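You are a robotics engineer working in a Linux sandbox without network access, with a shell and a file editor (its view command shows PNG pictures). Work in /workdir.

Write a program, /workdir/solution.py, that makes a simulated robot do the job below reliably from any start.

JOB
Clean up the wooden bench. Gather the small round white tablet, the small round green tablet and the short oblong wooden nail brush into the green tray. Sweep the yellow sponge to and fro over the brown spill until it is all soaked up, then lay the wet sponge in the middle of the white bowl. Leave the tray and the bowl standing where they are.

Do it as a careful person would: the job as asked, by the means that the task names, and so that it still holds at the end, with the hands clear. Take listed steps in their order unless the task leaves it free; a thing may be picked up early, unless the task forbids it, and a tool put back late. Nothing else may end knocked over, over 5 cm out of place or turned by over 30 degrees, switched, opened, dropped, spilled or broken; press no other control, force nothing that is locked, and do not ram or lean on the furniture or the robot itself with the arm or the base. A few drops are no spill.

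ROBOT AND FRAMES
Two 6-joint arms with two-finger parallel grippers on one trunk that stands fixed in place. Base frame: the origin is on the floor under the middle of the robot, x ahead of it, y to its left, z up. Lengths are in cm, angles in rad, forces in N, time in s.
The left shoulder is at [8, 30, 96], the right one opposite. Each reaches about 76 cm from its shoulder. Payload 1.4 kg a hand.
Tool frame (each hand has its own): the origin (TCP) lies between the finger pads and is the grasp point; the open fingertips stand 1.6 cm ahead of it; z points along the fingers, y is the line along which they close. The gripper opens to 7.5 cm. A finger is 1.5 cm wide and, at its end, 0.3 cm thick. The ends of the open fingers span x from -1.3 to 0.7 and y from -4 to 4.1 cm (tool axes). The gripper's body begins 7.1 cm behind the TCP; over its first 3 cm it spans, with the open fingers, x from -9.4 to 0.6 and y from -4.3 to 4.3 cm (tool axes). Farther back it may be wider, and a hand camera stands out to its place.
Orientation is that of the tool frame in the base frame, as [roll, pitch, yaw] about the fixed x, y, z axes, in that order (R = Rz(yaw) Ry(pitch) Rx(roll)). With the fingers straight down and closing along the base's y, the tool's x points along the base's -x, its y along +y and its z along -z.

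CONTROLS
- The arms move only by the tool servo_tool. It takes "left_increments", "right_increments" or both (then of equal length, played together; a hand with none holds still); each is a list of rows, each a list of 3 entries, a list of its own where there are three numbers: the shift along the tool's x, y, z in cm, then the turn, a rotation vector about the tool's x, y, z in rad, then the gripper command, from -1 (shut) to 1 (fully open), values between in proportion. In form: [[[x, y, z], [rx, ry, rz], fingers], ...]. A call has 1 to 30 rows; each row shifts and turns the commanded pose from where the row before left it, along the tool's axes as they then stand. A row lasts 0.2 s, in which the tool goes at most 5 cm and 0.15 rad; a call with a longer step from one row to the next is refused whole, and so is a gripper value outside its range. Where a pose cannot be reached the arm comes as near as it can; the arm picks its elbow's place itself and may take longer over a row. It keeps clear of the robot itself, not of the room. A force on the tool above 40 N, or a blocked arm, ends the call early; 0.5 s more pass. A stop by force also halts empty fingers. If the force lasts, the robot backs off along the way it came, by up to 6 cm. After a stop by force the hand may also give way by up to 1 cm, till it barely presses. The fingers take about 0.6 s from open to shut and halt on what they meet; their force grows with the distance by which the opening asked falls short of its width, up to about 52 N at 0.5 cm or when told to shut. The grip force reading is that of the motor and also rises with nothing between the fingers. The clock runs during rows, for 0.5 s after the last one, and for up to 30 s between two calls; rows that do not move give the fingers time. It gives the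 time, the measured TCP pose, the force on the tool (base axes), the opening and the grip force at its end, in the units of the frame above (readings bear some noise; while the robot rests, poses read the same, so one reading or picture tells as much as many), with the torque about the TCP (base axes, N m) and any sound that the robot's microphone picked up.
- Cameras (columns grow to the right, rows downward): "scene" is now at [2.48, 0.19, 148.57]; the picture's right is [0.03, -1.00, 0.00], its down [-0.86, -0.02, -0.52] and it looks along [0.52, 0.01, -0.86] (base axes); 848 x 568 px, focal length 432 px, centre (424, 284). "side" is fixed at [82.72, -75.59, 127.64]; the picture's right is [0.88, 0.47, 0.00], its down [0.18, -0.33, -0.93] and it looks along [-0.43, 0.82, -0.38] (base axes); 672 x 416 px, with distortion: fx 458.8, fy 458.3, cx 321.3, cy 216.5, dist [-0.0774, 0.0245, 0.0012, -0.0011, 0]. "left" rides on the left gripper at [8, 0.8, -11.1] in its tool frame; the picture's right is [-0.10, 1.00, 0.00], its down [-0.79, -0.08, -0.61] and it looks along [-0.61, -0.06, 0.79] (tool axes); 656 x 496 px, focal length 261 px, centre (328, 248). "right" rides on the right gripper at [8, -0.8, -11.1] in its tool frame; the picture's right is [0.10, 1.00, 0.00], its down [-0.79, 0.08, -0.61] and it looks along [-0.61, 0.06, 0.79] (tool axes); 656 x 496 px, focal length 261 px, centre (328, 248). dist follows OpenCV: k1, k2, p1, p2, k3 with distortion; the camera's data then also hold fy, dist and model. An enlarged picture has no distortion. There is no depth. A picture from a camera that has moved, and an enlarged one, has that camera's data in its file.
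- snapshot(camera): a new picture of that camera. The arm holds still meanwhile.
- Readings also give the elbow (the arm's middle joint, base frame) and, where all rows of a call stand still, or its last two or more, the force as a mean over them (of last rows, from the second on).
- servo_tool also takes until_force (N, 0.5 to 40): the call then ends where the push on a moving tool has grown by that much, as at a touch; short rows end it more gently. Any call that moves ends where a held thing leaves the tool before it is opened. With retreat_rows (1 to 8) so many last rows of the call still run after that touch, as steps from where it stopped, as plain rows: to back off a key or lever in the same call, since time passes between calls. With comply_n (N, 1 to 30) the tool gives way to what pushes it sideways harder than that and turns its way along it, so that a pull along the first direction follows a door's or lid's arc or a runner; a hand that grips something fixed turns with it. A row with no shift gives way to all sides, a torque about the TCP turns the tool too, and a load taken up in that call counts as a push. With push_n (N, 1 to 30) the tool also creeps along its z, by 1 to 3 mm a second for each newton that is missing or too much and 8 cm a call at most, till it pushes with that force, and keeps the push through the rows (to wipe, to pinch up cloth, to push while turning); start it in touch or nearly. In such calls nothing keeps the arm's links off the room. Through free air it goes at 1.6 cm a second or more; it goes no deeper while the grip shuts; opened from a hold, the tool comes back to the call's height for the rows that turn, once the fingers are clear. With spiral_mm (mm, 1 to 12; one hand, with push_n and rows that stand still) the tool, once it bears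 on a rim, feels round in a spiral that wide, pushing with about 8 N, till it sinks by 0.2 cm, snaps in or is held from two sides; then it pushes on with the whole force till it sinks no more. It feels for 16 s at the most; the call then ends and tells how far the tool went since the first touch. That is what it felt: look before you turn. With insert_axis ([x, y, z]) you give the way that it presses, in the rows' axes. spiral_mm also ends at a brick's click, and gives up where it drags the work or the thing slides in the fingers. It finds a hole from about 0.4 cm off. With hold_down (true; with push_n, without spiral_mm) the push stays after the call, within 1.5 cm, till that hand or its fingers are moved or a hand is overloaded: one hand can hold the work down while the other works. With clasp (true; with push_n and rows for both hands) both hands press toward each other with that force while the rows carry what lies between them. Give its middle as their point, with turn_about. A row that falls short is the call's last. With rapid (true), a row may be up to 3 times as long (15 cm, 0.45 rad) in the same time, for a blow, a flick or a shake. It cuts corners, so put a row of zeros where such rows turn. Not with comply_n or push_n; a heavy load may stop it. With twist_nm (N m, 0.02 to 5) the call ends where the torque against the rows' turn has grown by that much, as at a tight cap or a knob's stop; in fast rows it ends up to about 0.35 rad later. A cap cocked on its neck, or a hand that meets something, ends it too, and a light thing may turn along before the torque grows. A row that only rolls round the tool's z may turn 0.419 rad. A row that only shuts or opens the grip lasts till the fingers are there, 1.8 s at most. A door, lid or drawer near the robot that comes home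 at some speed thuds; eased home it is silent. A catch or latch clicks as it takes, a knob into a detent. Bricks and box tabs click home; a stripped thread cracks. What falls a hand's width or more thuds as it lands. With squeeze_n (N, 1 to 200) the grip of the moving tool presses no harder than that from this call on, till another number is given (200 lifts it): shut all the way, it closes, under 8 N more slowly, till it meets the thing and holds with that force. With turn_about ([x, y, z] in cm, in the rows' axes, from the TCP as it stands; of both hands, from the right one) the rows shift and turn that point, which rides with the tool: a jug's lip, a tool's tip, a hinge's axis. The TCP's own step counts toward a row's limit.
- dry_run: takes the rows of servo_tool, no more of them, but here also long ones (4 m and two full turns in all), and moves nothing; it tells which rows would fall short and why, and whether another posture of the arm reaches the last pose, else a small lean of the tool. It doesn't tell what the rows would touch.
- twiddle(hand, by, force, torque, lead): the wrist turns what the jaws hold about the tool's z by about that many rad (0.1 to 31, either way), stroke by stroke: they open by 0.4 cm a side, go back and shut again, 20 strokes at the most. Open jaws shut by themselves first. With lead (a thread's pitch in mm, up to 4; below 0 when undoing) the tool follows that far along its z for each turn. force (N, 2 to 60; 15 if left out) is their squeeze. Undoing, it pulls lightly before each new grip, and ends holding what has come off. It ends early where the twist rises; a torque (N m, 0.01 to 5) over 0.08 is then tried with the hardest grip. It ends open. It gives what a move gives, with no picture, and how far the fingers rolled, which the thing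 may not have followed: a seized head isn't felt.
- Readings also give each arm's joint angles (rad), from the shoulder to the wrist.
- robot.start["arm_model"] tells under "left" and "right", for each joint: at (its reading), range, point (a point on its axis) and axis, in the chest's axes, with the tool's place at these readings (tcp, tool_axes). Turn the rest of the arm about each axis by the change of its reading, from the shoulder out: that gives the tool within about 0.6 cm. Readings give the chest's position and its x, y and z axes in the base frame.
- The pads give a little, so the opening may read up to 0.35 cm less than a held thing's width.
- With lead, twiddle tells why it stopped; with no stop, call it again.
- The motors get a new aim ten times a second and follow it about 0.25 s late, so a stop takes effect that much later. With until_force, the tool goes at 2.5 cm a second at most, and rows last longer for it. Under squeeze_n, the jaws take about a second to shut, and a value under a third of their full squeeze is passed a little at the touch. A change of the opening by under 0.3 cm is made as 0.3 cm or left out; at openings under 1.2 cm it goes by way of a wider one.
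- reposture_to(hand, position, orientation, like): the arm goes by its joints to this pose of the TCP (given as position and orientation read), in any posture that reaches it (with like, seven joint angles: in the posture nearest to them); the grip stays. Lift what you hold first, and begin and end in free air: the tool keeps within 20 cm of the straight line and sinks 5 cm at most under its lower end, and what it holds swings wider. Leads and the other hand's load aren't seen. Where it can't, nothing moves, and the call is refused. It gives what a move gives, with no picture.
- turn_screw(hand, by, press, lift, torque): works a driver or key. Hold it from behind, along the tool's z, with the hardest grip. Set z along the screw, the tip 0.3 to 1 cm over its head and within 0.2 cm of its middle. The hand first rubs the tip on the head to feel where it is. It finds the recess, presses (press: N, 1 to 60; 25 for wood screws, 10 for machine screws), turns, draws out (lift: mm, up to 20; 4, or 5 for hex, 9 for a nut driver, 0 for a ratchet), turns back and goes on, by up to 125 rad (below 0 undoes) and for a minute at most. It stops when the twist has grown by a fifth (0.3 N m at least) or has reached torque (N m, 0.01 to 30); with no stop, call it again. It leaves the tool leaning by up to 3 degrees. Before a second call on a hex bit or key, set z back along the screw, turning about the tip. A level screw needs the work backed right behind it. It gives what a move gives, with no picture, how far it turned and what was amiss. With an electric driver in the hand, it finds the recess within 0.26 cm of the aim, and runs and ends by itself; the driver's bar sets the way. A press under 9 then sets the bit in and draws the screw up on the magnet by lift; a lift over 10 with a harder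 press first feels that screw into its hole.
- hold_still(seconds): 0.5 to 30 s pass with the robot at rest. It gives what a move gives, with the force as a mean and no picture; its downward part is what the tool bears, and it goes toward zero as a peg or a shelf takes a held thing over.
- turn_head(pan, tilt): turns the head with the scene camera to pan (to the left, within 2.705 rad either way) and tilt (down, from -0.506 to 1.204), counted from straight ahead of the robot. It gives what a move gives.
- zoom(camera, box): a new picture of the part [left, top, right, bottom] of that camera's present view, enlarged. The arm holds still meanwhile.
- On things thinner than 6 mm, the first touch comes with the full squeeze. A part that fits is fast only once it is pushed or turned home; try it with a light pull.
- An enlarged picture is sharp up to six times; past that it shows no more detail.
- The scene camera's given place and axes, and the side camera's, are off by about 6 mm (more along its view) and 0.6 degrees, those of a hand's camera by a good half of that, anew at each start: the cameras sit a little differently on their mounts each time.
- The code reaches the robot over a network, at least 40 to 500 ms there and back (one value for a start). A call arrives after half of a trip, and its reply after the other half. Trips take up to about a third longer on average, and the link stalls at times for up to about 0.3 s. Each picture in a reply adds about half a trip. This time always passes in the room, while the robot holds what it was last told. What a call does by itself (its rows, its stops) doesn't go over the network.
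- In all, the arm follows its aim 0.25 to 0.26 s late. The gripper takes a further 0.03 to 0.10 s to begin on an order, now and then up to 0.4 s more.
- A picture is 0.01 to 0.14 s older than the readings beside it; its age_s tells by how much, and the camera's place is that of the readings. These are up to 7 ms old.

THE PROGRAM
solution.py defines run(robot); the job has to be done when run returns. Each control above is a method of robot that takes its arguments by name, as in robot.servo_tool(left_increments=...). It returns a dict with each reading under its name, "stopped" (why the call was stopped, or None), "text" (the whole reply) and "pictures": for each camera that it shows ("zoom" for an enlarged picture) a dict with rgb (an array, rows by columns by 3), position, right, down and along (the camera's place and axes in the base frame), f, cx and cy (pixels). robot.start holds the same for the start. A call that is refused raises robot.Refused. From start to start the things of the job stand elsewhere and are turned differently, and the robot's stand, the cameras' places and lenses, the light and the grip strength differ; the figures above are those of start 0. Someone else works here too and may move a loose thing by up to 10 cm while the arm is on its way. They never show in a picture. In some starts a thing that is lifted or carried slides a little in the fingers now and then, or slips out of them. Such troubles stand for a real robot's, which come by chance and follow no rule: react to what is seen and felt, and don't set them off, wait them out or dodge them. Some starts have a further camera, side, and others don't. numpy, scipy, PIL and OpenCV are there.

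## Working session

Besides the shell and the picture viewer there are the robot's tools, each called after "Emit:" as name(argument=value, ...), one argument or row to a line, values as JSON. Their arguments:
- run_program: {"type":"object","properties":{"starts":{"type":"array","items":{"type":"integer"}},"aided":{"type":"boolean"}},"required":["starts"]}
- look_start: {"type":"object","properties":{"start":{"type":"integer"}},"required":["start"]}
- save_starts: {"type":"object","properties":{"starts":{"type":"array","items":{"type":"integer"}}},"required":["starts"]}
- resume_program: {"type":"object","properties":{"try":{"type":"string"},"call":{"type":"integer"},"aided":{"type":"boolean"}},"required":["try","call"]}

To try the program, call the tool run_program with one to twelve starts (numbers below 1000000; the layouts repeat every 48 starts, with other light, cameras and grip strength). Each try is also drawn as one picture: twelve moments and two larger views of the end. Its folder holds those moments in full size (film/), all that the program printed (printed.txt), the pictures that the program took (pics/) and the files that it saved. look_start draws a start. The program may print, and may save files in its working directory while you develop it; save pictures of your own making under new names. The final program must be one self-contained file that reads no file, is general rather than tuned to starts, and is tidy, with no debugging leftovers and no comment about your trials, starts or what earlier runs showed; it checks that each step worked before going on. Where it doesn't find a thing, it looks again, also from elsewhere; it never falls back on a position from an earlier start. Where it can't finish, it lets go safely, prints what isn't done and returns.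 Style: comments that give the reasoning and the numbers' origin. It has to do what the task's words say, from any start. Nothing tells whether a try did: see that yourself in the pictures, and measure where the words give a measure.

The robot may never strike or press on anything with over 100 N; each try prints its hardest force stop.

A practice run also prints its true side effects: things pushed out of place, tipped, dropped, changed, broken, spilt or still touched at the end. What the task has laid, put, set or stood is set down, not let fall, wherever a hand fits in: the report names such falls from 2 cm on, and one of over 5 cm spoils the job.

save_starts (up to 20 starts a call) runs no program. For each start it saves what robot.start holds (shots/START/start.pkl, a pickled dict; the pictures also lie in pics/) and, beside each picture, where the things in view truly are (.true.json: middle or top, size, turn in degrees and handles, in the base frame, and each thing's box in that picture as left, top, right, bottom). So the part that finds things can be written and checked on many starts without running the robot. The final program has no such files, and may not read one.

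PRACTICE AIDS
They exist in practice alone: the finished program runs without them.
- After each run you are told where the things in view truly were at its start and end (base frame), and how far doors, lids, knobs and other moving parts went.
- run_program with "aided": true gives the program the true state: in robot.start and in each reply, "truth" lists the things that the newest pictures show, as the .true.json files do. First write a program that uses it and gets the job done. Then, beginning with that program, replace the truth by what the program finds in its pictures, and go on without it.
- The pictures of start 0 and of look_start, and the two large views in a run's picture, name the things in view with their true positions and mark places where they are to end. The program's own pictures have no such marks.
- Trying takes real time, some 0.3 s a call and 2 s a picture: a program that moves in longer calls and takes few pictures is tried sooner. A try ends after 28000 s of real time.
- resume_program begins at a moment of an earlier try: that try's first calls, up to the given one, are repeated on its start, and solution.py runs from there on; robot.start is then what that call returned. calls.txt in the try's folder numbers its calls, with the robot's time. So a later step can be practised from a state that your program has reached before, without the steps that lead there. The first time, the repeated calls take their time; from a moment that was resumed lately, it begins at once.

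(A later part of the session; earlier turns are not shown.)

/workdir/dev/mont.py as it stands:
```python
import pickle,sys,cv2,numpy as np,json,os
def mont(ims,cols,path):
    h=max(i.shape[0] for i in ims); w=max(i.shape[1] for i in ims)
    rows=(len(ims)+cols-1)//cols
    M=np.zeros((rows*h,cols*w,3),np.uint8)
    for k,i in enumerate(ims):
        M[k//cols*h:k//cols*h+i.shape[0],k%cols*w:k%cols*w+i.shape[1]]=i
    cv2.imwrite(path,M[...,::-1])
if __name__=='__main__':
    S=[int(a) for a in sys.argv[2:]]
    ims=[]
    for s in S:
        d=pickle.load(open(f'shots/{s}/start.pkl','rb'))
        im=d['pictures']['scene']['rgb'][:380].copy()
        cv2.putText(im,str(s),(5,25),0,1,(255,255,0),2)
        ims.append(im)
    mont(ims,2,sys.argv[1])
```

View /workdir/dev/m1.png

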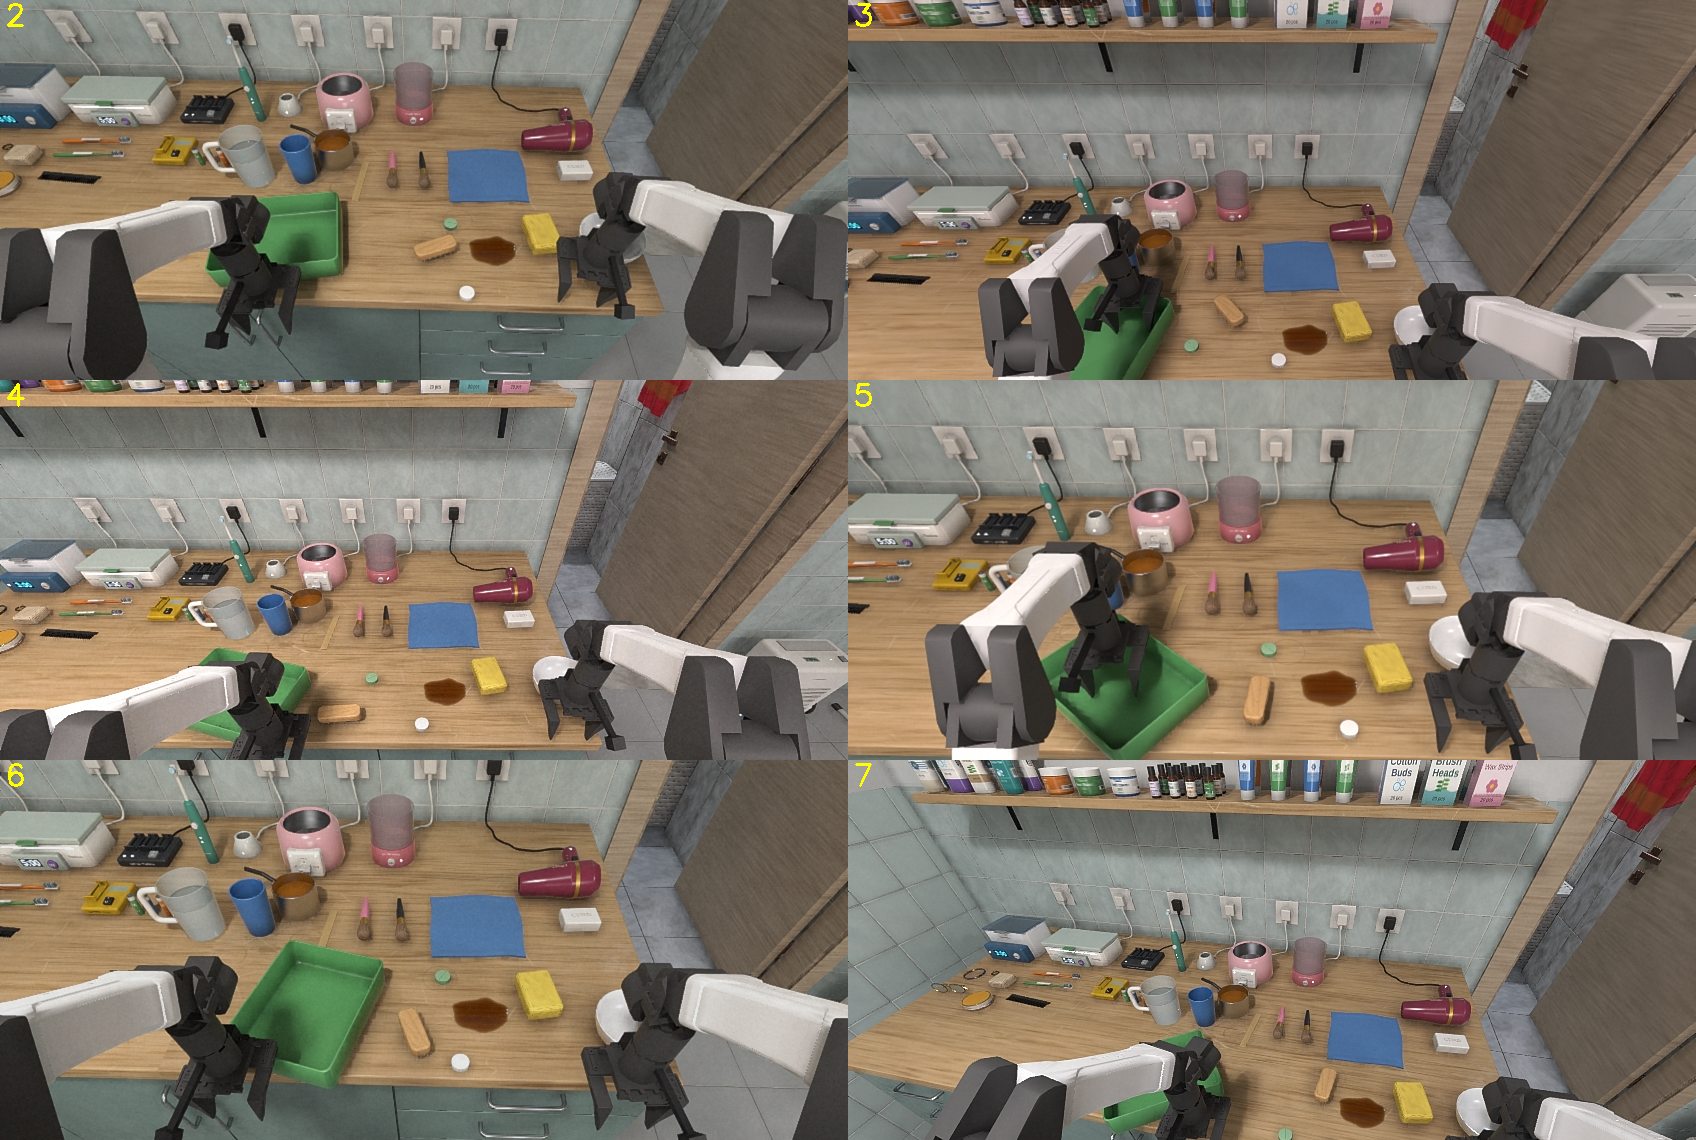

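View /workdir/dev/m2.png

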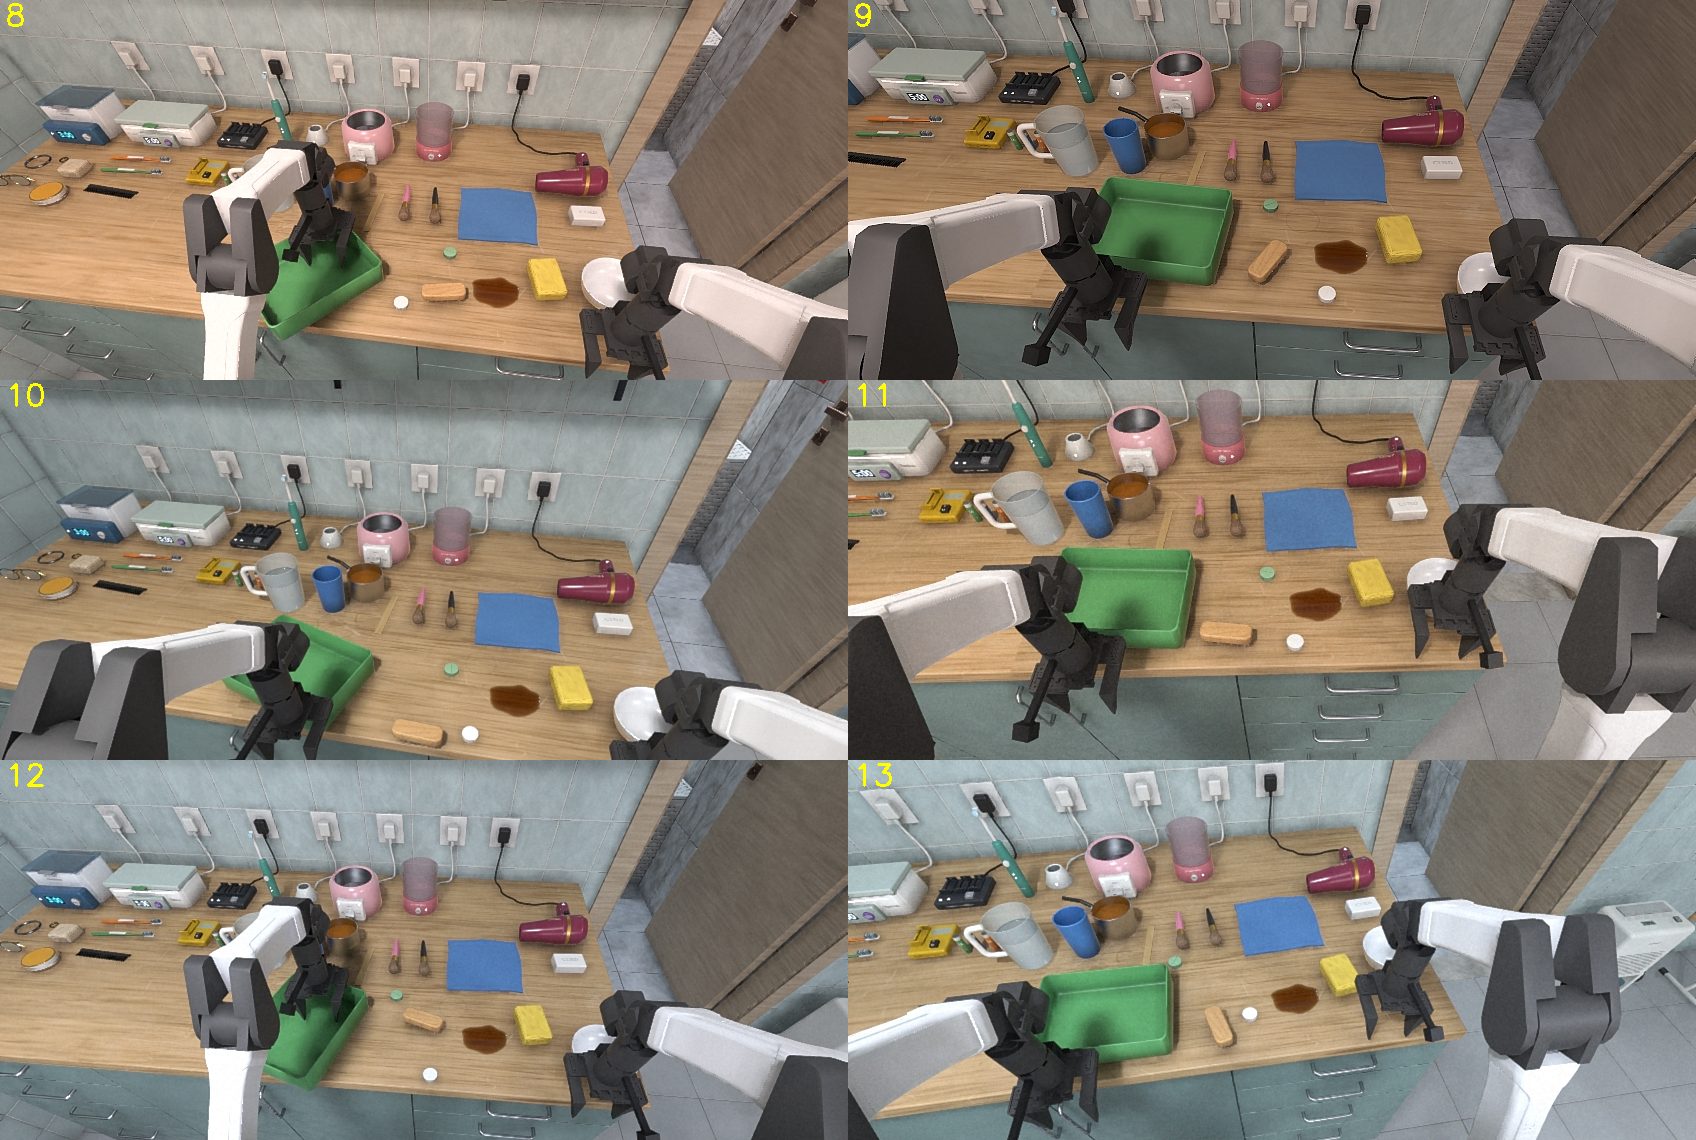

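View /workdir/dev/m3.png

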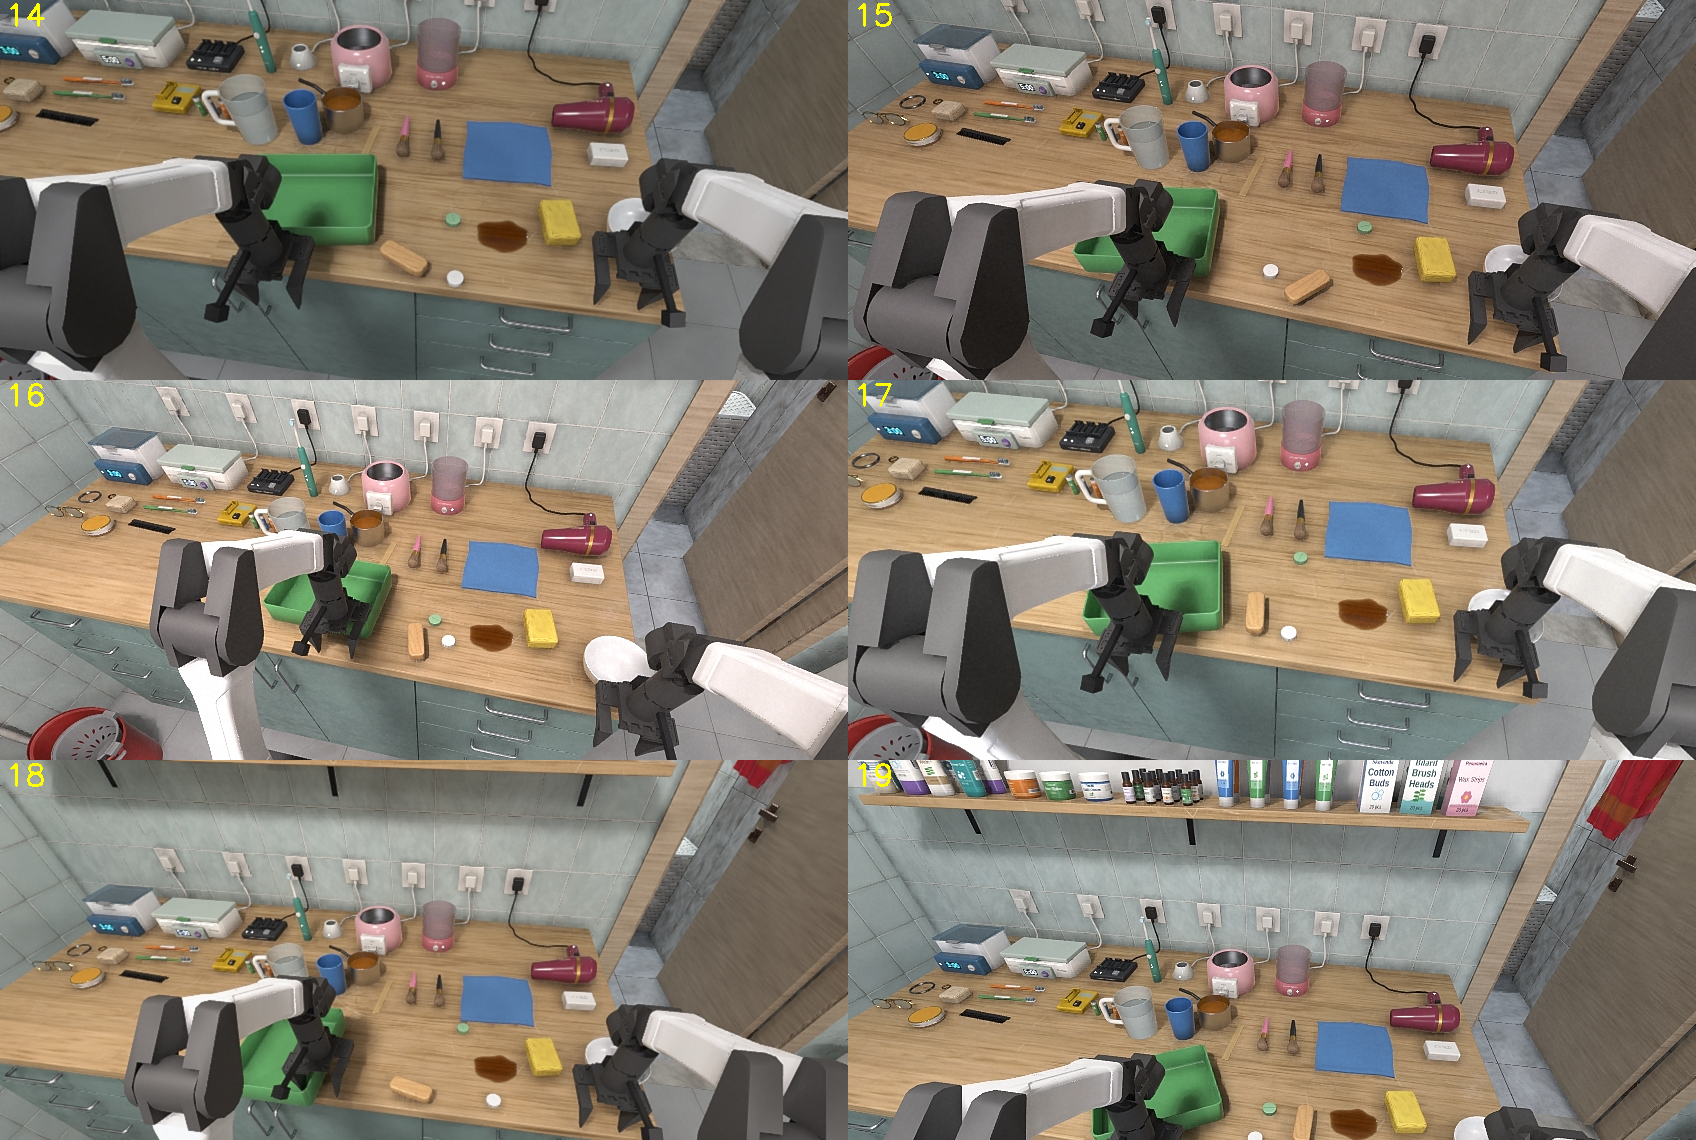

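```bash
cd /workdir; cat > dev/kin.py <<'E'
import pickle,numpy as np
from scipy.spatial.transform import Rotation as Rot
def rot(a,t):
    K=np.array([[0,-a[2],a[1]],[a[2],0,-a[0]],[-a[1],a[0],0]])
    return np.eye(3)+np.sin(t)*K+(1-np.cos(t))*K@K
class Kin:
    def __init__(s,m,chest=(0,0,96)):
        k=[i for i,a in enumerate(m['axis']) if np.linalg.norm(a)>.5]
        s.k=k
        s.at=np.array(m['at'])[k]; s.rng=np.array(m['range'])[k]
        s.pt=np.array(m['point'])[k]+chest; s.ax=np.array(m['axis'])[k]; s.ax/=np.linalg.norm(s.ax,axis=1)[:,None]
        s.tcp=np.array(m['tcp'])+chest; s.R0=Rot.from_matrix(np.array(m['tool_axes']).T).as_matrix()
    def fk(s,q):
        R=np.eye(3);t=np.zeros(3);P=[];A=[]
        for i in range(6):
            P.append(R@s.pt[i]+t);A.append(R@s.ax[i])
            Ri=rot(s.ax[i],q[i]-s.at[i]); t=t+R@(s.pt[i]-Ri@s.pt[i]); R=R@Ri
        return R@s.tcp+t,R@s.R0,np.array(P),np.array(A)
    def ik(s,p,R,q=None,n=60):
        q=s.at.copy() if q is None else q.copy()
        for it in range(n):
            pp,RR,P,A=s.fk(q)
            e=np.r_[p-pp,20*Rot.from_matrix(R@RR.T).as_rotvec()]
            if np.linalg.norm(e)<.02: return q,True
            J=np.vstack([np.cross(A,pp-P).T,20*A.T])
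            dq=np.linalg.solve(J.T@J+0.5*np.eye(6),J.T@e)
            dq*=min(1,.5/np.abs(dq).max())
            q=np.clip(q+dq,s.rng[:,0],s.rng[:,1])
        return q,False
def ori(az,tilt,side=0):
    # az: heading of -x tool; tilt>0 fingers lean towards heading (camera below)
    return Rot.from_euler('z',az).as_matrix()@Rot.from_euler('y',-tilt).as_matrix()@Rot.from_euler('x',side).as_matrix()@np.diag([-1,1,-1.])
if __name__=='__main__':
    d=pickle.load(open('shots/0/start.pkl','rb'))
    K=Kin(d['arm_model']['left'])
    print('max reach (cm from base axis) for the left arm, z=87.2, elbow>=0.45 off straight')
    # straight elbow
    u=K.pt[2]-K.pt[1]; f=K.pt[3]-K.pt[2]
    print(np.linalg.norm(u),np.linalg.norm(f),np.arccos(u@f/np.linalg.norm(u)/np.linalg.norm(f)),K.at[2])
    T=[-70,-60,-50,-40,-30,-20,-10,0,10,20,30,35,40,45,50]
    print('az  ',' '.join('%8d'%t for t in T))
    for az in range(-160,161,20):
        row=[]
        for t in T:
            R=ori(np.radians(az),np.radians(t)); q=None; ok_r=[]
            for r in np.arange(40,80,1.):
                qq,ok=K.ik(np.array([6+r,30,87.2]),R,q,25)
                if ok and qq[2]>0.55: ok_r.append(r); q=qq
            row.append('%3d..%-3d'%(min(ok_r),max(ok_r)) if ok_r else '    -   ')
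        print('%4d'%az,' '.join(row))
E
time python3 dev/kin.py
```

```text
max reach (cm from base axis) for the left arm, z=87.2, elbow>=0.45 off straight
26.40518509687065 25.21844959548465 1.822797067314704 2.06298
az        -70      -60      -50      -40      -30      -20      -10        0       10       20       30       35       40       45       50
-160     -        -        -        -        -        -        -        -        -        -        -        -        -        -        -   
-140     -        -        -        -        -        -        -        -        -        -        -        -        -        -        -   
-120  40..50   40..61   40..61   40..59   40..58   40..56   40..54   40..52      -        -        -        -        -        -        -   
-100  40..49   40..51   40..51   40..52   40..52   40..52   40..51   40..51   40..50   40..49   40..47   40..46   40..44      -        -   
 -80     -        -        -     40..43   40..45   40..47   40..48   40..49   40..50   40..51   40..51   40..51   40..51   40..52   40..52 
 -60     -        -        -        -        -     40..42   40..46   40..48   40..50   40..52   40..54   40..55   40..56   40..57   40..58 
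 -40     -        -        -        -        -        -     40..43   40..47   40..50   40..53   40..57   40..58   40..60   40..62   40..63 
 -20     -        -        -        -        -        -     40..42   40..46   40..50   40..54   40..58   40..60   40..62   40..64   40..66 
   0     -        -        -        -        -        -     40..41   40..46   40..50   40..54   40..59   40..61   40..63   40..65   40..67 
  20     -        -        -        -        -        -     40..42   40..46   40..50   40..54   40..58   40..60   40..62   40..64   40..66 
  40     -        -        -        -        -        -     40..43   40..47   40..50   40..53   40..57   40..58   40..60   40..62   40..63 
  60     -        -        -        -        -     40..42   40..46   40..48   40..50   40..52   40..54   40..55   40..56   40..57   40..58 
  80     -        -        -     40..43   40..45   40..47   40..48   40..49   40..50   40..51   40..51   40..51   40..51   40..52   40..52 
 100  40..49   40..51   40..51   40..52   40..52   40..52   40..51   40..51   40..50   40..49   40..47   40..46   40..44      -        -   
 120  40..50   40..61   40..61   40..59   40..58   40..56   40..54   40..52      -        -        -        -        -        -        -   
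 140     -        -        -        -        -        -        -        -        -        -        -        -        -        -        -   
 160     -        -        -        -        -        -        -        -        -        -        -        -        -        -        -   
real	0m34.951s
user	0m35.023s
sys	0m0.064s
```

```bash
cd /workdir; cat > dev/base.py <<'E'
import numpy as np, pickle, cv2
from scipy.spatial.transform import Rotation as Rot
np.set_printoptions(precision=2,suppress=True,linewidth=200)
def ori(az,tilt,side=0):
    return Rot.from_euler('ZYX',[az,-tilt,side],degrees=True).as_matrix()@np.diag([-1,1,-1.])
class A:
    def __init__(s,robot,h):
        s.r=robot;s.h=h;s.read(robot.start);s.p=s.mp.copy();s.R=s.mR.copy();s.g=1
    def read(s,d):
        s.d=d;s.mp=np.array(d[s.h+'_position']);s.mR=Rot.from_euler('xyz',d[s.h+'_orientation']).as_matrix()
    def rows(s,p,R=None,g=None,v=3.,w=.12,n=None):
        R=s.R if R is None else R; g=s.g if g is None else g; p=np.array(p,float)
        rv=Rot.from_matrix(s.R.T@R).as_rotvec()
        n=n or max(1,int(np.ceil(max(np.linalg.norm(p-s.p)/v,np.linalg.norm(rv)/w))))
        out=[];d=(p-s.p)/n
        for i in range(n):
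            out.append([(s.R.T@d).tolist(),(rv/n).tolist(),g]); s.R=s.R@Rot.from_rotvec(rv/n).as_matrix()
        s.p=p;s.g=g
        return out
    def send(s,rows,tag='',**k):
        for i in range(0,len(rows),30):
            d=s.r.servo_tool(**{s.h+'_increments':rows[i:i+30]},**k); s.read(d)
            print(tag,s.h,'t',d['time_s'],'cmd',s.p,'err',s.mp-s.p,'rot',np.degrees(Rot.from_matrix(s.mR@s.R.T).as_rotvec()),'F',d[s.h+'_ft_force'],'w',d[s.h+'_gripper_width'],d[s.h+'_gripper_force'],d['stopped'],list(d['pictures']))
        return d
    def go(s,p,R=None,g=None,v=3.,w=.12,n=None,tag='',**k):
        return s.send(s.rows(p,R,g,v,w,n),tag,**k)
LOG=[]
def keep(tag,d):
    LOG.append((tag,d))
def dump():
    pickle.dump(LOG,open('log.pkl','wb'))
E
cat > dev/e1.py <<'E'
def run(robot):
    L=A(robot,'left');R=A(robot,'right')
    d=L.go(L.p+[0,0,14]);print(d['text']); print([k for k in d])
    R.go(R.p+[0,0,14])
    for i in range(3): L.go(L.p,tag='still')
    L.go([18,52,102],ori(60,0)); R.go([18,-52,102],ori(-60,0))
    d=robot.turn_head(pan=0.05,tilt=0.95); print(d['text'],list(d['pictures']))
    d=robot.snapshot(camera='scene');keep('scene',d);print(d['text'],[k for k in d])
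    d=robot.zoom(camera='scene',box=[300,160,660,350]);keep('zoom',d);print(d['text'],{k:(v if k!='rgb' else v.shape) for k,v in d['pictures']['zoom'].items()})
    L.go([35,25,102],ori(0,0))
    for p,o in [([44,5,100],(-30,10,0)),([44,-5,96],(-40,20,0)),([44,-10,92],(-45,25,0)),([58,0,100],(-30,40,0)),([62,-2,92],(-30,45,0)),([55,0,100],(-90,0,0)),([50,0,100],(-140,-30,0))]:
        if o[0]==-90: L.go([48,5,100],ori(-30,20)); p=[45,5,100]
        L.go(p,ori(*o))
        L.go(L.p,tag='still')
        d=robot.snapshot(camera='left');keep(('left',L.p.copy(),L.R.copy()),d)
        d=robot.snapshot(camera='scene');keep('scene',d)
    L.go([45,0,100],ori(-40,20))
    L.go([45,-5,100],ori(-90,0))
    for cam in ['scene','side']:
        d=robot.snapshot(camera=cam);keep(cam,d)
        c=d['pictures'][cam]; v=L.mp+[0,0,9]-c['position']
        u=np.array([v@c['right'],v@c['down']])/(v@c['along'])*c['f']+[c['cx'],c['cy']]
        d=robot.zoom(camera=cam,box=[int(u[0]-110),max(0,int(u[1]-110)),int(u[0]+110),int(u[1]+110)]);keep('z'+cam,d)
    print(robot.dry_run(left_increments=[[[0,0,-40],[0,0,0],1]])['text'])
    dump()
E
cat dev/base.py dev/e1.py > solution.py
```

```text
(no output)
```

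Emit:
run_program(
  starts=[0],
  aided=true,
)

```text
start 0: the program ran to its end; ended at 42 s after 47 calls; force stops 0; side effects: none; picture: runs/002_start0/film.png
truly, at the start (base frame, cm): descaling tablet middle [43.9, -10.4, 86.6], turned 32.0 degrees; peg tray top [51.2, 34.5, 86.4], turned 74.0 degrees; toilet tablet middle [62.8, -2.6, 86.6], turned -179.0 degrees; nail brush middle [46.5, 15.6, 87.7], turned 4.0 degrees; cleaning sponge middle [57.0, -20.0, 87.7]; manicure bowl top [50.4, -34.7, 86.4], turned 91.0 degrees; manicure bowl middle [50.4, -34.7, 88.3], turned 91.0 degrees; peg tray middle [51.2, 34.5, 89.0], turned 74.0 degrees; right bench top drawer middle [58.8, -18.0, 73.6], slid to 0.0 (shut 0.0, open 34.3); right bench second drawer middle [58.7, -18.0, 59.3], slid to 0.0 (shut 0.0, open 34.3); bench cupboard right door middle [41.9, 27.1, 45.8], turned to 0.0 degrees (shut 0.0, open 100.0); wax spatula middle [75.0, 23.5, 86.1], turned -94.0 degrees
truly, at the end (base frame, cm): descaling tablet middle [43.9, -10.4, 86.6], turned 32.0 degrees; peg tray top [51.2, 34.5, 86.4], turned 74.0 degrees; toilet tablet middle [62.8, -2.6, 86.6], turned -179.0 degrees; nail brush middle [46.5, 15.6, 87.7], turned 4.0 degrees; cleaning sponge middle [57.0, -20.0, 87.7]; manicure bowl top [50.4, -34.7, 86.4], turned 91.0 degrees; powder brush middle [79.0, 7.4, 87.4], turned -85.0 degrees; peg tray middle [51.2, 34.5, 89.0], turned 74.0 degrees; blush brush middle [78.9, 15.6, 87.4], turned -85.0 degrees; wax spatula middle [75.0, 23.5, 86.1], turned -94.0 degrees; face cloth middle [78.3, -9.2, 86.3], its own corners [[67.6, 0.5, 86.5], [68.4, -19.2, 86.3], [88.3, -18.5, 86.3], [87.5, 1.2, 86.4]], 100% lying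 open; manicure bowl middle [50.4, -34.7, 88.3], turned 91.0 degrees; right bench top drawer middle [58.8, -18.0, 73.6], slid to 0.0 (shut 0.0, open 34.3)
truly, parts that move: right bench top drawer slides from 0 (shut) to 343 (open) mm: 0 at the start, 0 to 0 on the way, 0 at the end; right bench second drawer slides from 0 (shut) to 343 (open) mm: 0 at the start, 0 to 0 on the way, 0 at the end; bench cupboard right door turns from 0 (shut) to 100 (open) degrees: 0 at the start, 0 to 0 on the way, 0 at the end; brush washer button button slides from 0 (shut) to 3 (open) mm: -0 at the start, -0 to -0 on the way, -0 at the end
': array([-0.81, -0.04, -0.58]), 'along': array([ 0.58,  0.03, -0.81]), 'f': 1017.9, 'cx': 292.1, 'cy': 352.3, 'age_s': 0.027, 'rgb': (568, 848, 3)}
 left t 14.6 cmd [ 35.  25. 102.] err [0.01 0.07 0.  ] rot [-0.21 -0.12  0.38] F [-5.0, 0.8, -4.2] w 7.49 0.0 None []
 left t 16.6 cmd [ 44.   5. 100.] err [-1.48  3.58  0.48] rot [-0.18  0.96  5.51] F [1.0, 1.1, 1.3] w 7.49 0.0 None []
still left t 17.4 cmd [ 44.   5. 100.] err [-1.49  3.57  0.47] rot [-0.08  0.91  5.42] F [-2.3, 1.6, 0.0] w 7.49 0.1 None []
 left t 19.1 cmd [44. -5. 96.] err [-0.88  3.7   0.68] rot [-0.37  1.08  5.36] F [-2.6, 2.9, -0.4] w 7.49 0.1 None []
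still left t 19.9 cmd [44. -5. 96.] err [-0.9   3.67  0.67] rot [-0.41  1.03  5.25] F [-1.4, 2.5, 0.1] w 7.49 0.1 None []
 left t 21.4 cmd [ 44. -10.  92.] err [-0.46  3.74  0.47] rot [-0.24  1.17  5.27] F [4.0, -4.1, 1.7] w 7.49 0.0 None []
still left t 22.2 cmd [ 44. -10.  92.] err [-0.47  3.74  0.43] rot [-0.24  1.17  5.27] F [0.3, -0.3, 2.0] w 7.49 0.1 None []
 left t 24.6 cmd [ 58.   0. 100.] err [-1.39  4.66  0.03] rot [0.22 1.25 5.19] F [4.0, -2.0, 2.5] w 7.49 0.1 None []
still left t 25.4 cmd [ 58.   0. 100.] err [-1.39  4.67  0.01] rot [0.14 1.29 5.23] F [-2.3, 0.0, 0.8] w 7.49 0.0 None []
 left t 27.5 cmd [62. -2. 92.] err [-1.43  4.87  0.31] rot [-0.01  0.93  4.96] F [-6.7, 3.3, -0.2] w 7.49 0.1 None []
still left t 28.3 cmd [62. -2. 92.] err [-1.42  4.89  0.33] rot [-0.01  0.93  5.07] F [-1.9, 0.1, 0.9] w 7.49 0.1 None []
 left t 30.4 cmd [ 48.   5. 100.] err [-1.39  3.68 -0.77] rot [0.75 1.87 4.97] F [-5.3, 3.3, -4.4] w 7.49 0.0 None []
 left t 32.0 cmd [ 45.   5. 100.] err [0.11 3.84 0.17] rot [-10.18  -6.03  40.59] F [-6.9, 4.0, -3.1] w 7.49 0.1 None []
still left t 32.8 cmd [ 45.   5. 100.] err [0.11 3.84 0.18] rot [-10.24  -6.05  40.59] F [-5.3, 3.4, -3.1] w 7.49 0.0 None []
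 left t 33.9 cmd [ 50.   0. 100.] err [-4.85  8.82  0.02] rot [-45.32   1.73  85.16] F [-5.2, 3.2, -2.1] w 7.49 0.1 None []
still left t 34.7 cmd [ 50.   0. 100.] err [-4.84  8.83  0.03] rot [-45.32   1.73  85.16] F [0.1, 0.4, 0.1] w 7.49 0.0 None []
 left t 38.8 cmd [ 45.   0. 100.] err [-0.48  4.52  1.88] rot [-44.3    2.15  84.54] F [0.0, 0.7, -1.4] w 7.49 0.0 None []
 left t 41.0 cmd [ 45.  -5. 100.] err [3.71 9.84 4.72] rot [-45.45   1.36  84.85] F [-8.4, 2.4, -4.4] w 7.49 0.0 None []
left hand would fall short: row 1 (row 1: joint 4 at its end (1 is at the shoulder); short by 20.7 cm and 0.0 rad; no clear posture reaches the last pose from here)
```

```bash
cd /workdir; ls runs runs/002_start0 runs/002_start0/*/; cut -c1-260 runs/002_start0/printed.txt | head -90; cat runs/002_start0/calls.txt | cut -c1-200 | head -20
```

```text
runs:
002_start0

runs/002_start0:
calls.txt
film
film.png
log.pkl
pics
printed.txt
solution.py

runs/002_start0/film/:
00_0s.png
01_6s.png
02_12s.png
03_17s.png
04_18s.png
05_20s.png
06_26s.png
07_29s.png
08_33s.png
09_35s.png
10_41s.png
11_42s.png

runs/002_start0/pics/:
000_left.json
000_left.png
000_right.json
000_right.png
000_scene.json
000_scene.png
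000_side.json
000_side.png
011_scene.json
011_scene.png
012_zoom.json
012_zoom.png
017_left.json
017_left.png
018_scene.json
018_scene.png
021_left.json
021_left.png
022_scene.json
022_scene.png
025_left.json
025_left.png
026_scene.json
026_scene.png
029_left.json
029_left.png
030_scene.json
030_scene.png
033_left.json
033_left.png
034_scene.json
034_scene.png
038_left.json
038_left.png
039_scene.json
039_scene.png
042_left.json
042_left.png
043_scene.json
043_scene.png
047_scene.json
047_scene.png
048_zoom.json
048_zoom.png
049_side.json
049_side.png
050_zoom.json
050_zoom.png
 left t 1.6 cmd [ 30.6   30.23 102.57] err [-0.15 -0.01 -0.33] rot [ 0.06  0.4  -0.06] F [-3.5, 0.7, -3.8] w 7.49 0.0 None []
time_s: 1.6
left_position: [30.45, 30.22, 102.24]
left_orientation: [3.135, -0.003, -3.142]
left_ft_force: [-3.5, 0.7, -3.8]
left_torque: [0.01, -0.08, -0.01]
left_gripper_width: 7.49
left_gripper_force: 0.0
left_joint angles: [-0.005, 0.077, 0.0, 1.578, 1.491, 1.578, -0.003]
left_elbow: [10.0, 30.0, 122.31]
right_position: [30.66, -29.86, 88.48]
right_orientation: [3.133, 0.005, -3.135]
right_ft_force: [0.3, -0.3, 0.3]
right_torque: [0.02, -0.01, -0.04]
right_gripper_width: 7.49
right_gripper_force: 0.0
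right_joint angles: [0.002, 0.138, 0.0, 2.065, 0.934, 1.562, -0.005]
right_elbow: [11.6, -29.98, 122.1]
left joints allow a turn about the tool's z of: [2.094, -2.094]
chest position: [0.01, 0.01, 96.0]
chest axes: [[1.0, 0.0, 0.0], [0.0, 1.0, 0.0], [0.0, 0.0, 1.0]]
head pan, tilt: [0.028, 1.03]
['stopped', 'text', 'time_s', 'left_position', 'left_orientation', 'left_ft_force', 'left_torque', 'left_gripper_width', 'left_gripper_force', 'left_joint angles', 'left_elbow', 'right_position', 'right_orientation', 'right_ft_force', 'right_torque', 'right_gr
 right t 3.2 cmd [ 30.66 -29.87 102.48] err [-0.16  0.02 -0.17] rot [-0.    0.17  0.06] F [-3.8, 0.4, -4.4] w 7.49 0.1 None []
still left t 4.0 cmd [ 30.6   30.23 102.57] err [-0.13  0.02 -0.32] rot [0.06 0.34 0.06] F [-1.5, 0.5, -2.9] w 7.49 0.0 None []
still left t 4.8 cmd [ 30.6   30.23 102.57] err [-0.13  0.02 -0.31] rot [0.06 0.34 0.06] F [-0.3, 0.2, -2.2] w 7.49 0.1 None []
still left t 5.6 cmd [ 30.6   30.23 102.57] err [-0.13  0.02 -0.31] rot [0.06 0.34 0.06] F [-0.7, -0.2, -1.7] w 7.49 0.1 None []
 left t 8.0 cmd [ 18.  52. 102.] err [-0.05 -0.16  0.07] rot [ 0.1   0.18 -0.49] F [-1.8, -5.3, -5.0] w 7.49 0.1 None []
 right t 10.4 cmd [ 18. -52. 102.] err [-0.08  0.13  0.  ] rot [-0.01  0.02  0.32] F [0.1, 0.1, -1.7] w 7.49 0.0 None []
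time_s: 11.5
left_position: [17.96, 51.88, 102.08]
left_orientation: [3.138, 0.002, -2.103]
left_ft_force: [-1.6, -2.9, -1.0]
left_torque: [-0.02, 0.0, -0.03]
left_gripper_width: 7.49
left_gripper_force: 0.1
left_joint angles: [-1.063, 0.091, 0.0, 1.567, 1.482, 1.574, -0.024]
left_elbow: [8.12, 33.82, 122.31]
right_position: [17.91, -51.9, 101.99]
right_orientation: [3.142, 0.0, 2.098]
right_ft_force: [0.0, 3.2, -1.4]
right_torque: [0.01, -0.01, 0.03]
right_gripper_width: 7.49
right_gripper_force: 0.0
right_joint angles: [-1.068, 0.089, 0.0, 1.574, 1.478, 1.571, -0.026]
right_elbow: [8.09, -33.8, 122.3]
chest position: [0.01, 0.01, 96.0]
chest axes: [[1.0, 0.0, 0.0], [0.0, 1.0, 0.0], [0.0, 0.0, 1.0]]
head pan, tilt: [0.051, 0.951] []
taken ['stopped', 'text', 'taken', 'truth', 'pictures']
2.36 times; it has an f, cx and cy of its own {'position': array([  3.  ,   0.38, 149.15]), 'right': array([ 0.05, -1.  ,  0.  ]), 'down': array([-0.81, -0.04, -0.58]), 'along': array([ 0.58,  0.03, -0.81]), 'f': 1017.9, 'cx': 292.1, 'cy': 352.3, 'age_s': 0.02
 left t 14.6 cmd [ 35.  25. 102.] err [0.01 0.07 0.  ] rot [-0.21 -0.12  0.38] F [-5.0, 0.8, -4.2] w 7.49 0.0 None []
 left t 16.6 cmd [ 44.   5. 100.] err [-1.48  3.58  0.48] rot [-0.18  0.96  5.51] F [1.0, 1.1, 1.3] w 7.49 0.0 None []
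still left t 17.4 cmd [ 44.   5. 100.] err [-1.49  3.57  0.47] rot [-0.08  0.91  5.42] F [-2.3, 1.6, 0.0] w 7.49 0.1 None []
 left t 19.1 cmd [44. -5. 96.] err [-0.88  3.7   0.68] rot [-0.37  1.08  5.36] F [-2.6, 2.9, -0.4] w 7.49 0.1 None []
still left t 19.9 cmd [44. -5. 96.] err [-0.9   3.67  0.67] rot [-0.41  1.03  5.25] F [-1.4, 2.5, 0.1] w 7.49 0.1 None []
 left t 21.4 cmd [ 44. -10.  92.] err [-0.46  3.74  0.47] rot [-0.24  1.17  5.27] F [4.0, -4.1, 1.7] w 7.49 0.0 None []
still left t 22.2 cmd [ 44. -10.  92.] err [-0.47  3.74  0.43] rot [-0.24  1.17  5.27] F [0.3, -0.3, 2.0] w 7.49 0.1 None []
 left t 24.6 cmd [ 58.   0. 100.] err [-1.39  4.66  0.03] rot [0.22 1.25 5.19] F [4.0, -2.0, 2.5] w 7.49 0.1 None []
still left t 25.4 cmd [ 58.   0. 100.] err [-1.39  4.67  0.01] rot [0.14 1.29 5.23] F [-2.3, 0.0, 0.8] w 7.49 0.0 None []
 left t 27.5 cmd [62. -2. 92.] err [-1.43  4.87  0.31] rot [-0.01  0.93  4.96] F [-6.7, 3.3, -0.2] w 7.49 0.1 None []
still left t 28.3 cmd [62. -2. 92.] err [-1.42  4.89  0.33] rot [-0.01  0.93  5.07] F [-1.9, 0.1, 0.9] w 7.49 0.1 None []
 left t 30.4 cmd [ 48.   5. 100.] err [-1.39  3.68 -0.77] rot [0.75 1.87 4.97] F [-5.3, 3.3, -4.4] w 7.49 0.0 None []
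 left t 32.0 cmd [ 45.   5. 100.] err [0.11 3.84 0.17] rot [-10.18  -6.03  40.59] F [-6.9, 4.0, -3.1] w 7.49 0.1 None []
still left t 32.8 cmd [ 45.   5. 100.] err [0.11 3.84 0.18] rot [-10.24  -6.05  40.59] F [-5.3, 3.4, -3.1] w 7.49 0.0 None []
 left t 33.9 cmd [ 50.   0. 100.] err [-4.85  8.82  0.02] rot [-45.32   1.73  85.16] F [-5.2, 3.2, -2.1] w 7.49 0.1 None []
still left t 34.7 cmd [ 50.   0. 100.] err [-4.84  8.83  0.03] rot [-45.32   1.73  85.16] F [0.1, 0.4, 0.1] w 7.49 0.0 None []
 left t 38.8 cmd [ 45.   0. 100.] err [-0.48  4.52  1.88] rot [-44.3    2.15  84.54] F [0.0, 0.7, -1.4] w 7.49 0.0 None []
 left t 41.0 cmd [ 45.  -5. 100.] err [3.71 9.84 4.72] rot [-45.45   1.36  84.85] F [-8.4, 2.4, -4.4] w 7.49 0.0 None []
left hand would fall short: row 1 (row 1: joint 4 at its end (1 is at the shoulder); short by 20.7 cm and 0.0 rad; no clear posture reaches the last pose from here)
1 1.6 s servo_tool
2 3.2 s servo_tool
3 4.0 s servo_tool
4 4.8 s servo_tool
5 5.6 s servo_tool
6 8.0 s servo_tool
7 10.4 s servo_tool
8 11.5 s turn_head
9 11.6 s snapshot
10 11.8 s zoom
11 14.6 s servo_tool
12 16.6 s servo_tool
13 17.4 s servo_tool
14 17.5 s snapshot
15 17.7 s snapshot
16 19.1 s servo_tool
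17 19.9 s servo_tool
18 20.0 s snapshot
19 20.2 s snapshot
20 21.4 s servo_tool
```

View /workdir/runs/002_start0/film.png

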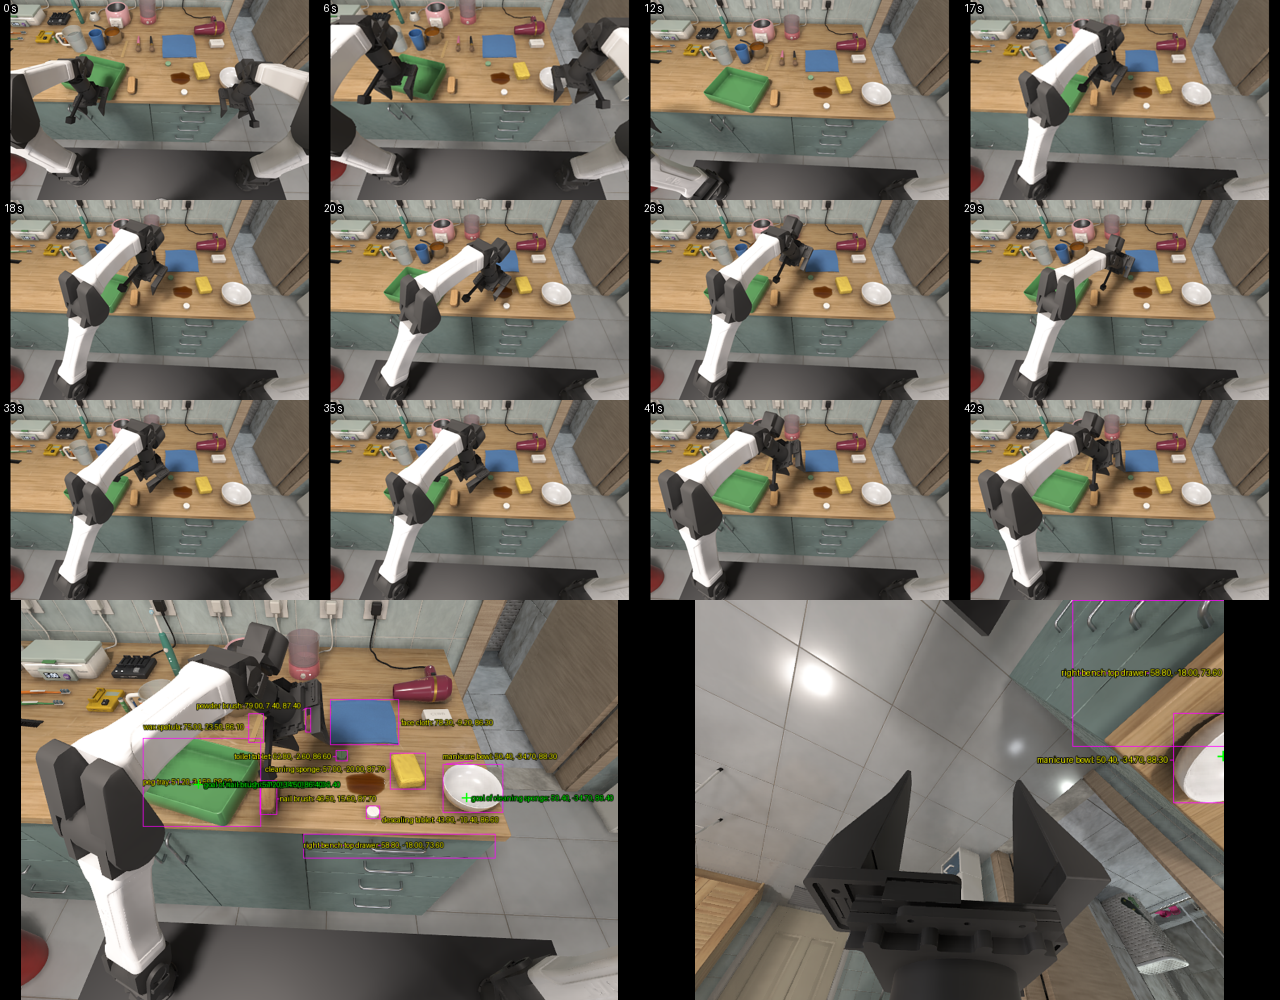

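```bash
cd /workdir; python3 - <<'E'
import sys; sys.path.insert(0,'dev')
from mont import mont
import cv2
P='runs/002_start0/pics/'
r=lambda n:cv2.imread(P+n)[...,::-1]
mont([r('048_zoom.png'),r('050_zoom.png')],2,'dev/a.png')
mont([r('017_left.png'),r('025_left.png'),r('029_left.png'),r('033_left.png')],2,'dev/b.png')
import pickle
L=pickle.load(open('runs/002_start0/log.pkl','rb'))
for t,d in L[:4]: print(t,d.get('truth') and [ (x['name'],x.get('box')) for x in d['truth']] if isinstance(d.get('truth'),list) else d.get('truth'))
E
```

```text
scene [('descaling tablet', None), ('peg tray', None), ('toilet tablet', None), ('nail brush', None), ('cleaning sponge', None), ('manicure bowl', None), ('manicure bowl', None), ('peg tray', None)]
zoom [('descaling tablet', None), ('peg tray', None), ('toilet tablet', None), ('nail brush', None), ('cleaning sponge', None), ('manicure bowl', None), ('manicure bowl', None), ('peg tray', None)]
('left', array([ 44.,   5., 100.]), array([[-8.52868532e-01,  5.00000000e-01,  1.50383733e-01],
       [ 4.92403877e-01,  8.66025404e-01, -8.68240888e-02],
       [-1.73648178e-01, -4.52497817e-17, -9.84807753e-01]])) [('descaling tablet', None), ('peg tray', None), ('toilet tablet', None), ('nail brush', None), ('cleaning sponge', None), ('manicure bowl', None), ('peg tray', None), ('powder brush', None), ('blush brush', None), ('wax spatula', None), ('manicure bowl', None), ('right bench top drawer', None), ('face cloth', None)]
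scene [('descaling tablet', None), ('toilet tablet', None), ('nail brush', None), ('cleaning sponge', None), ('manicure bowl', None), ('peg tray', None), ('powder brush', None), ('blush brush', None), ('wax spatula', None), ('manicure bowl', None), ('right bench top drawer', None), ('face cloth', None)]
```

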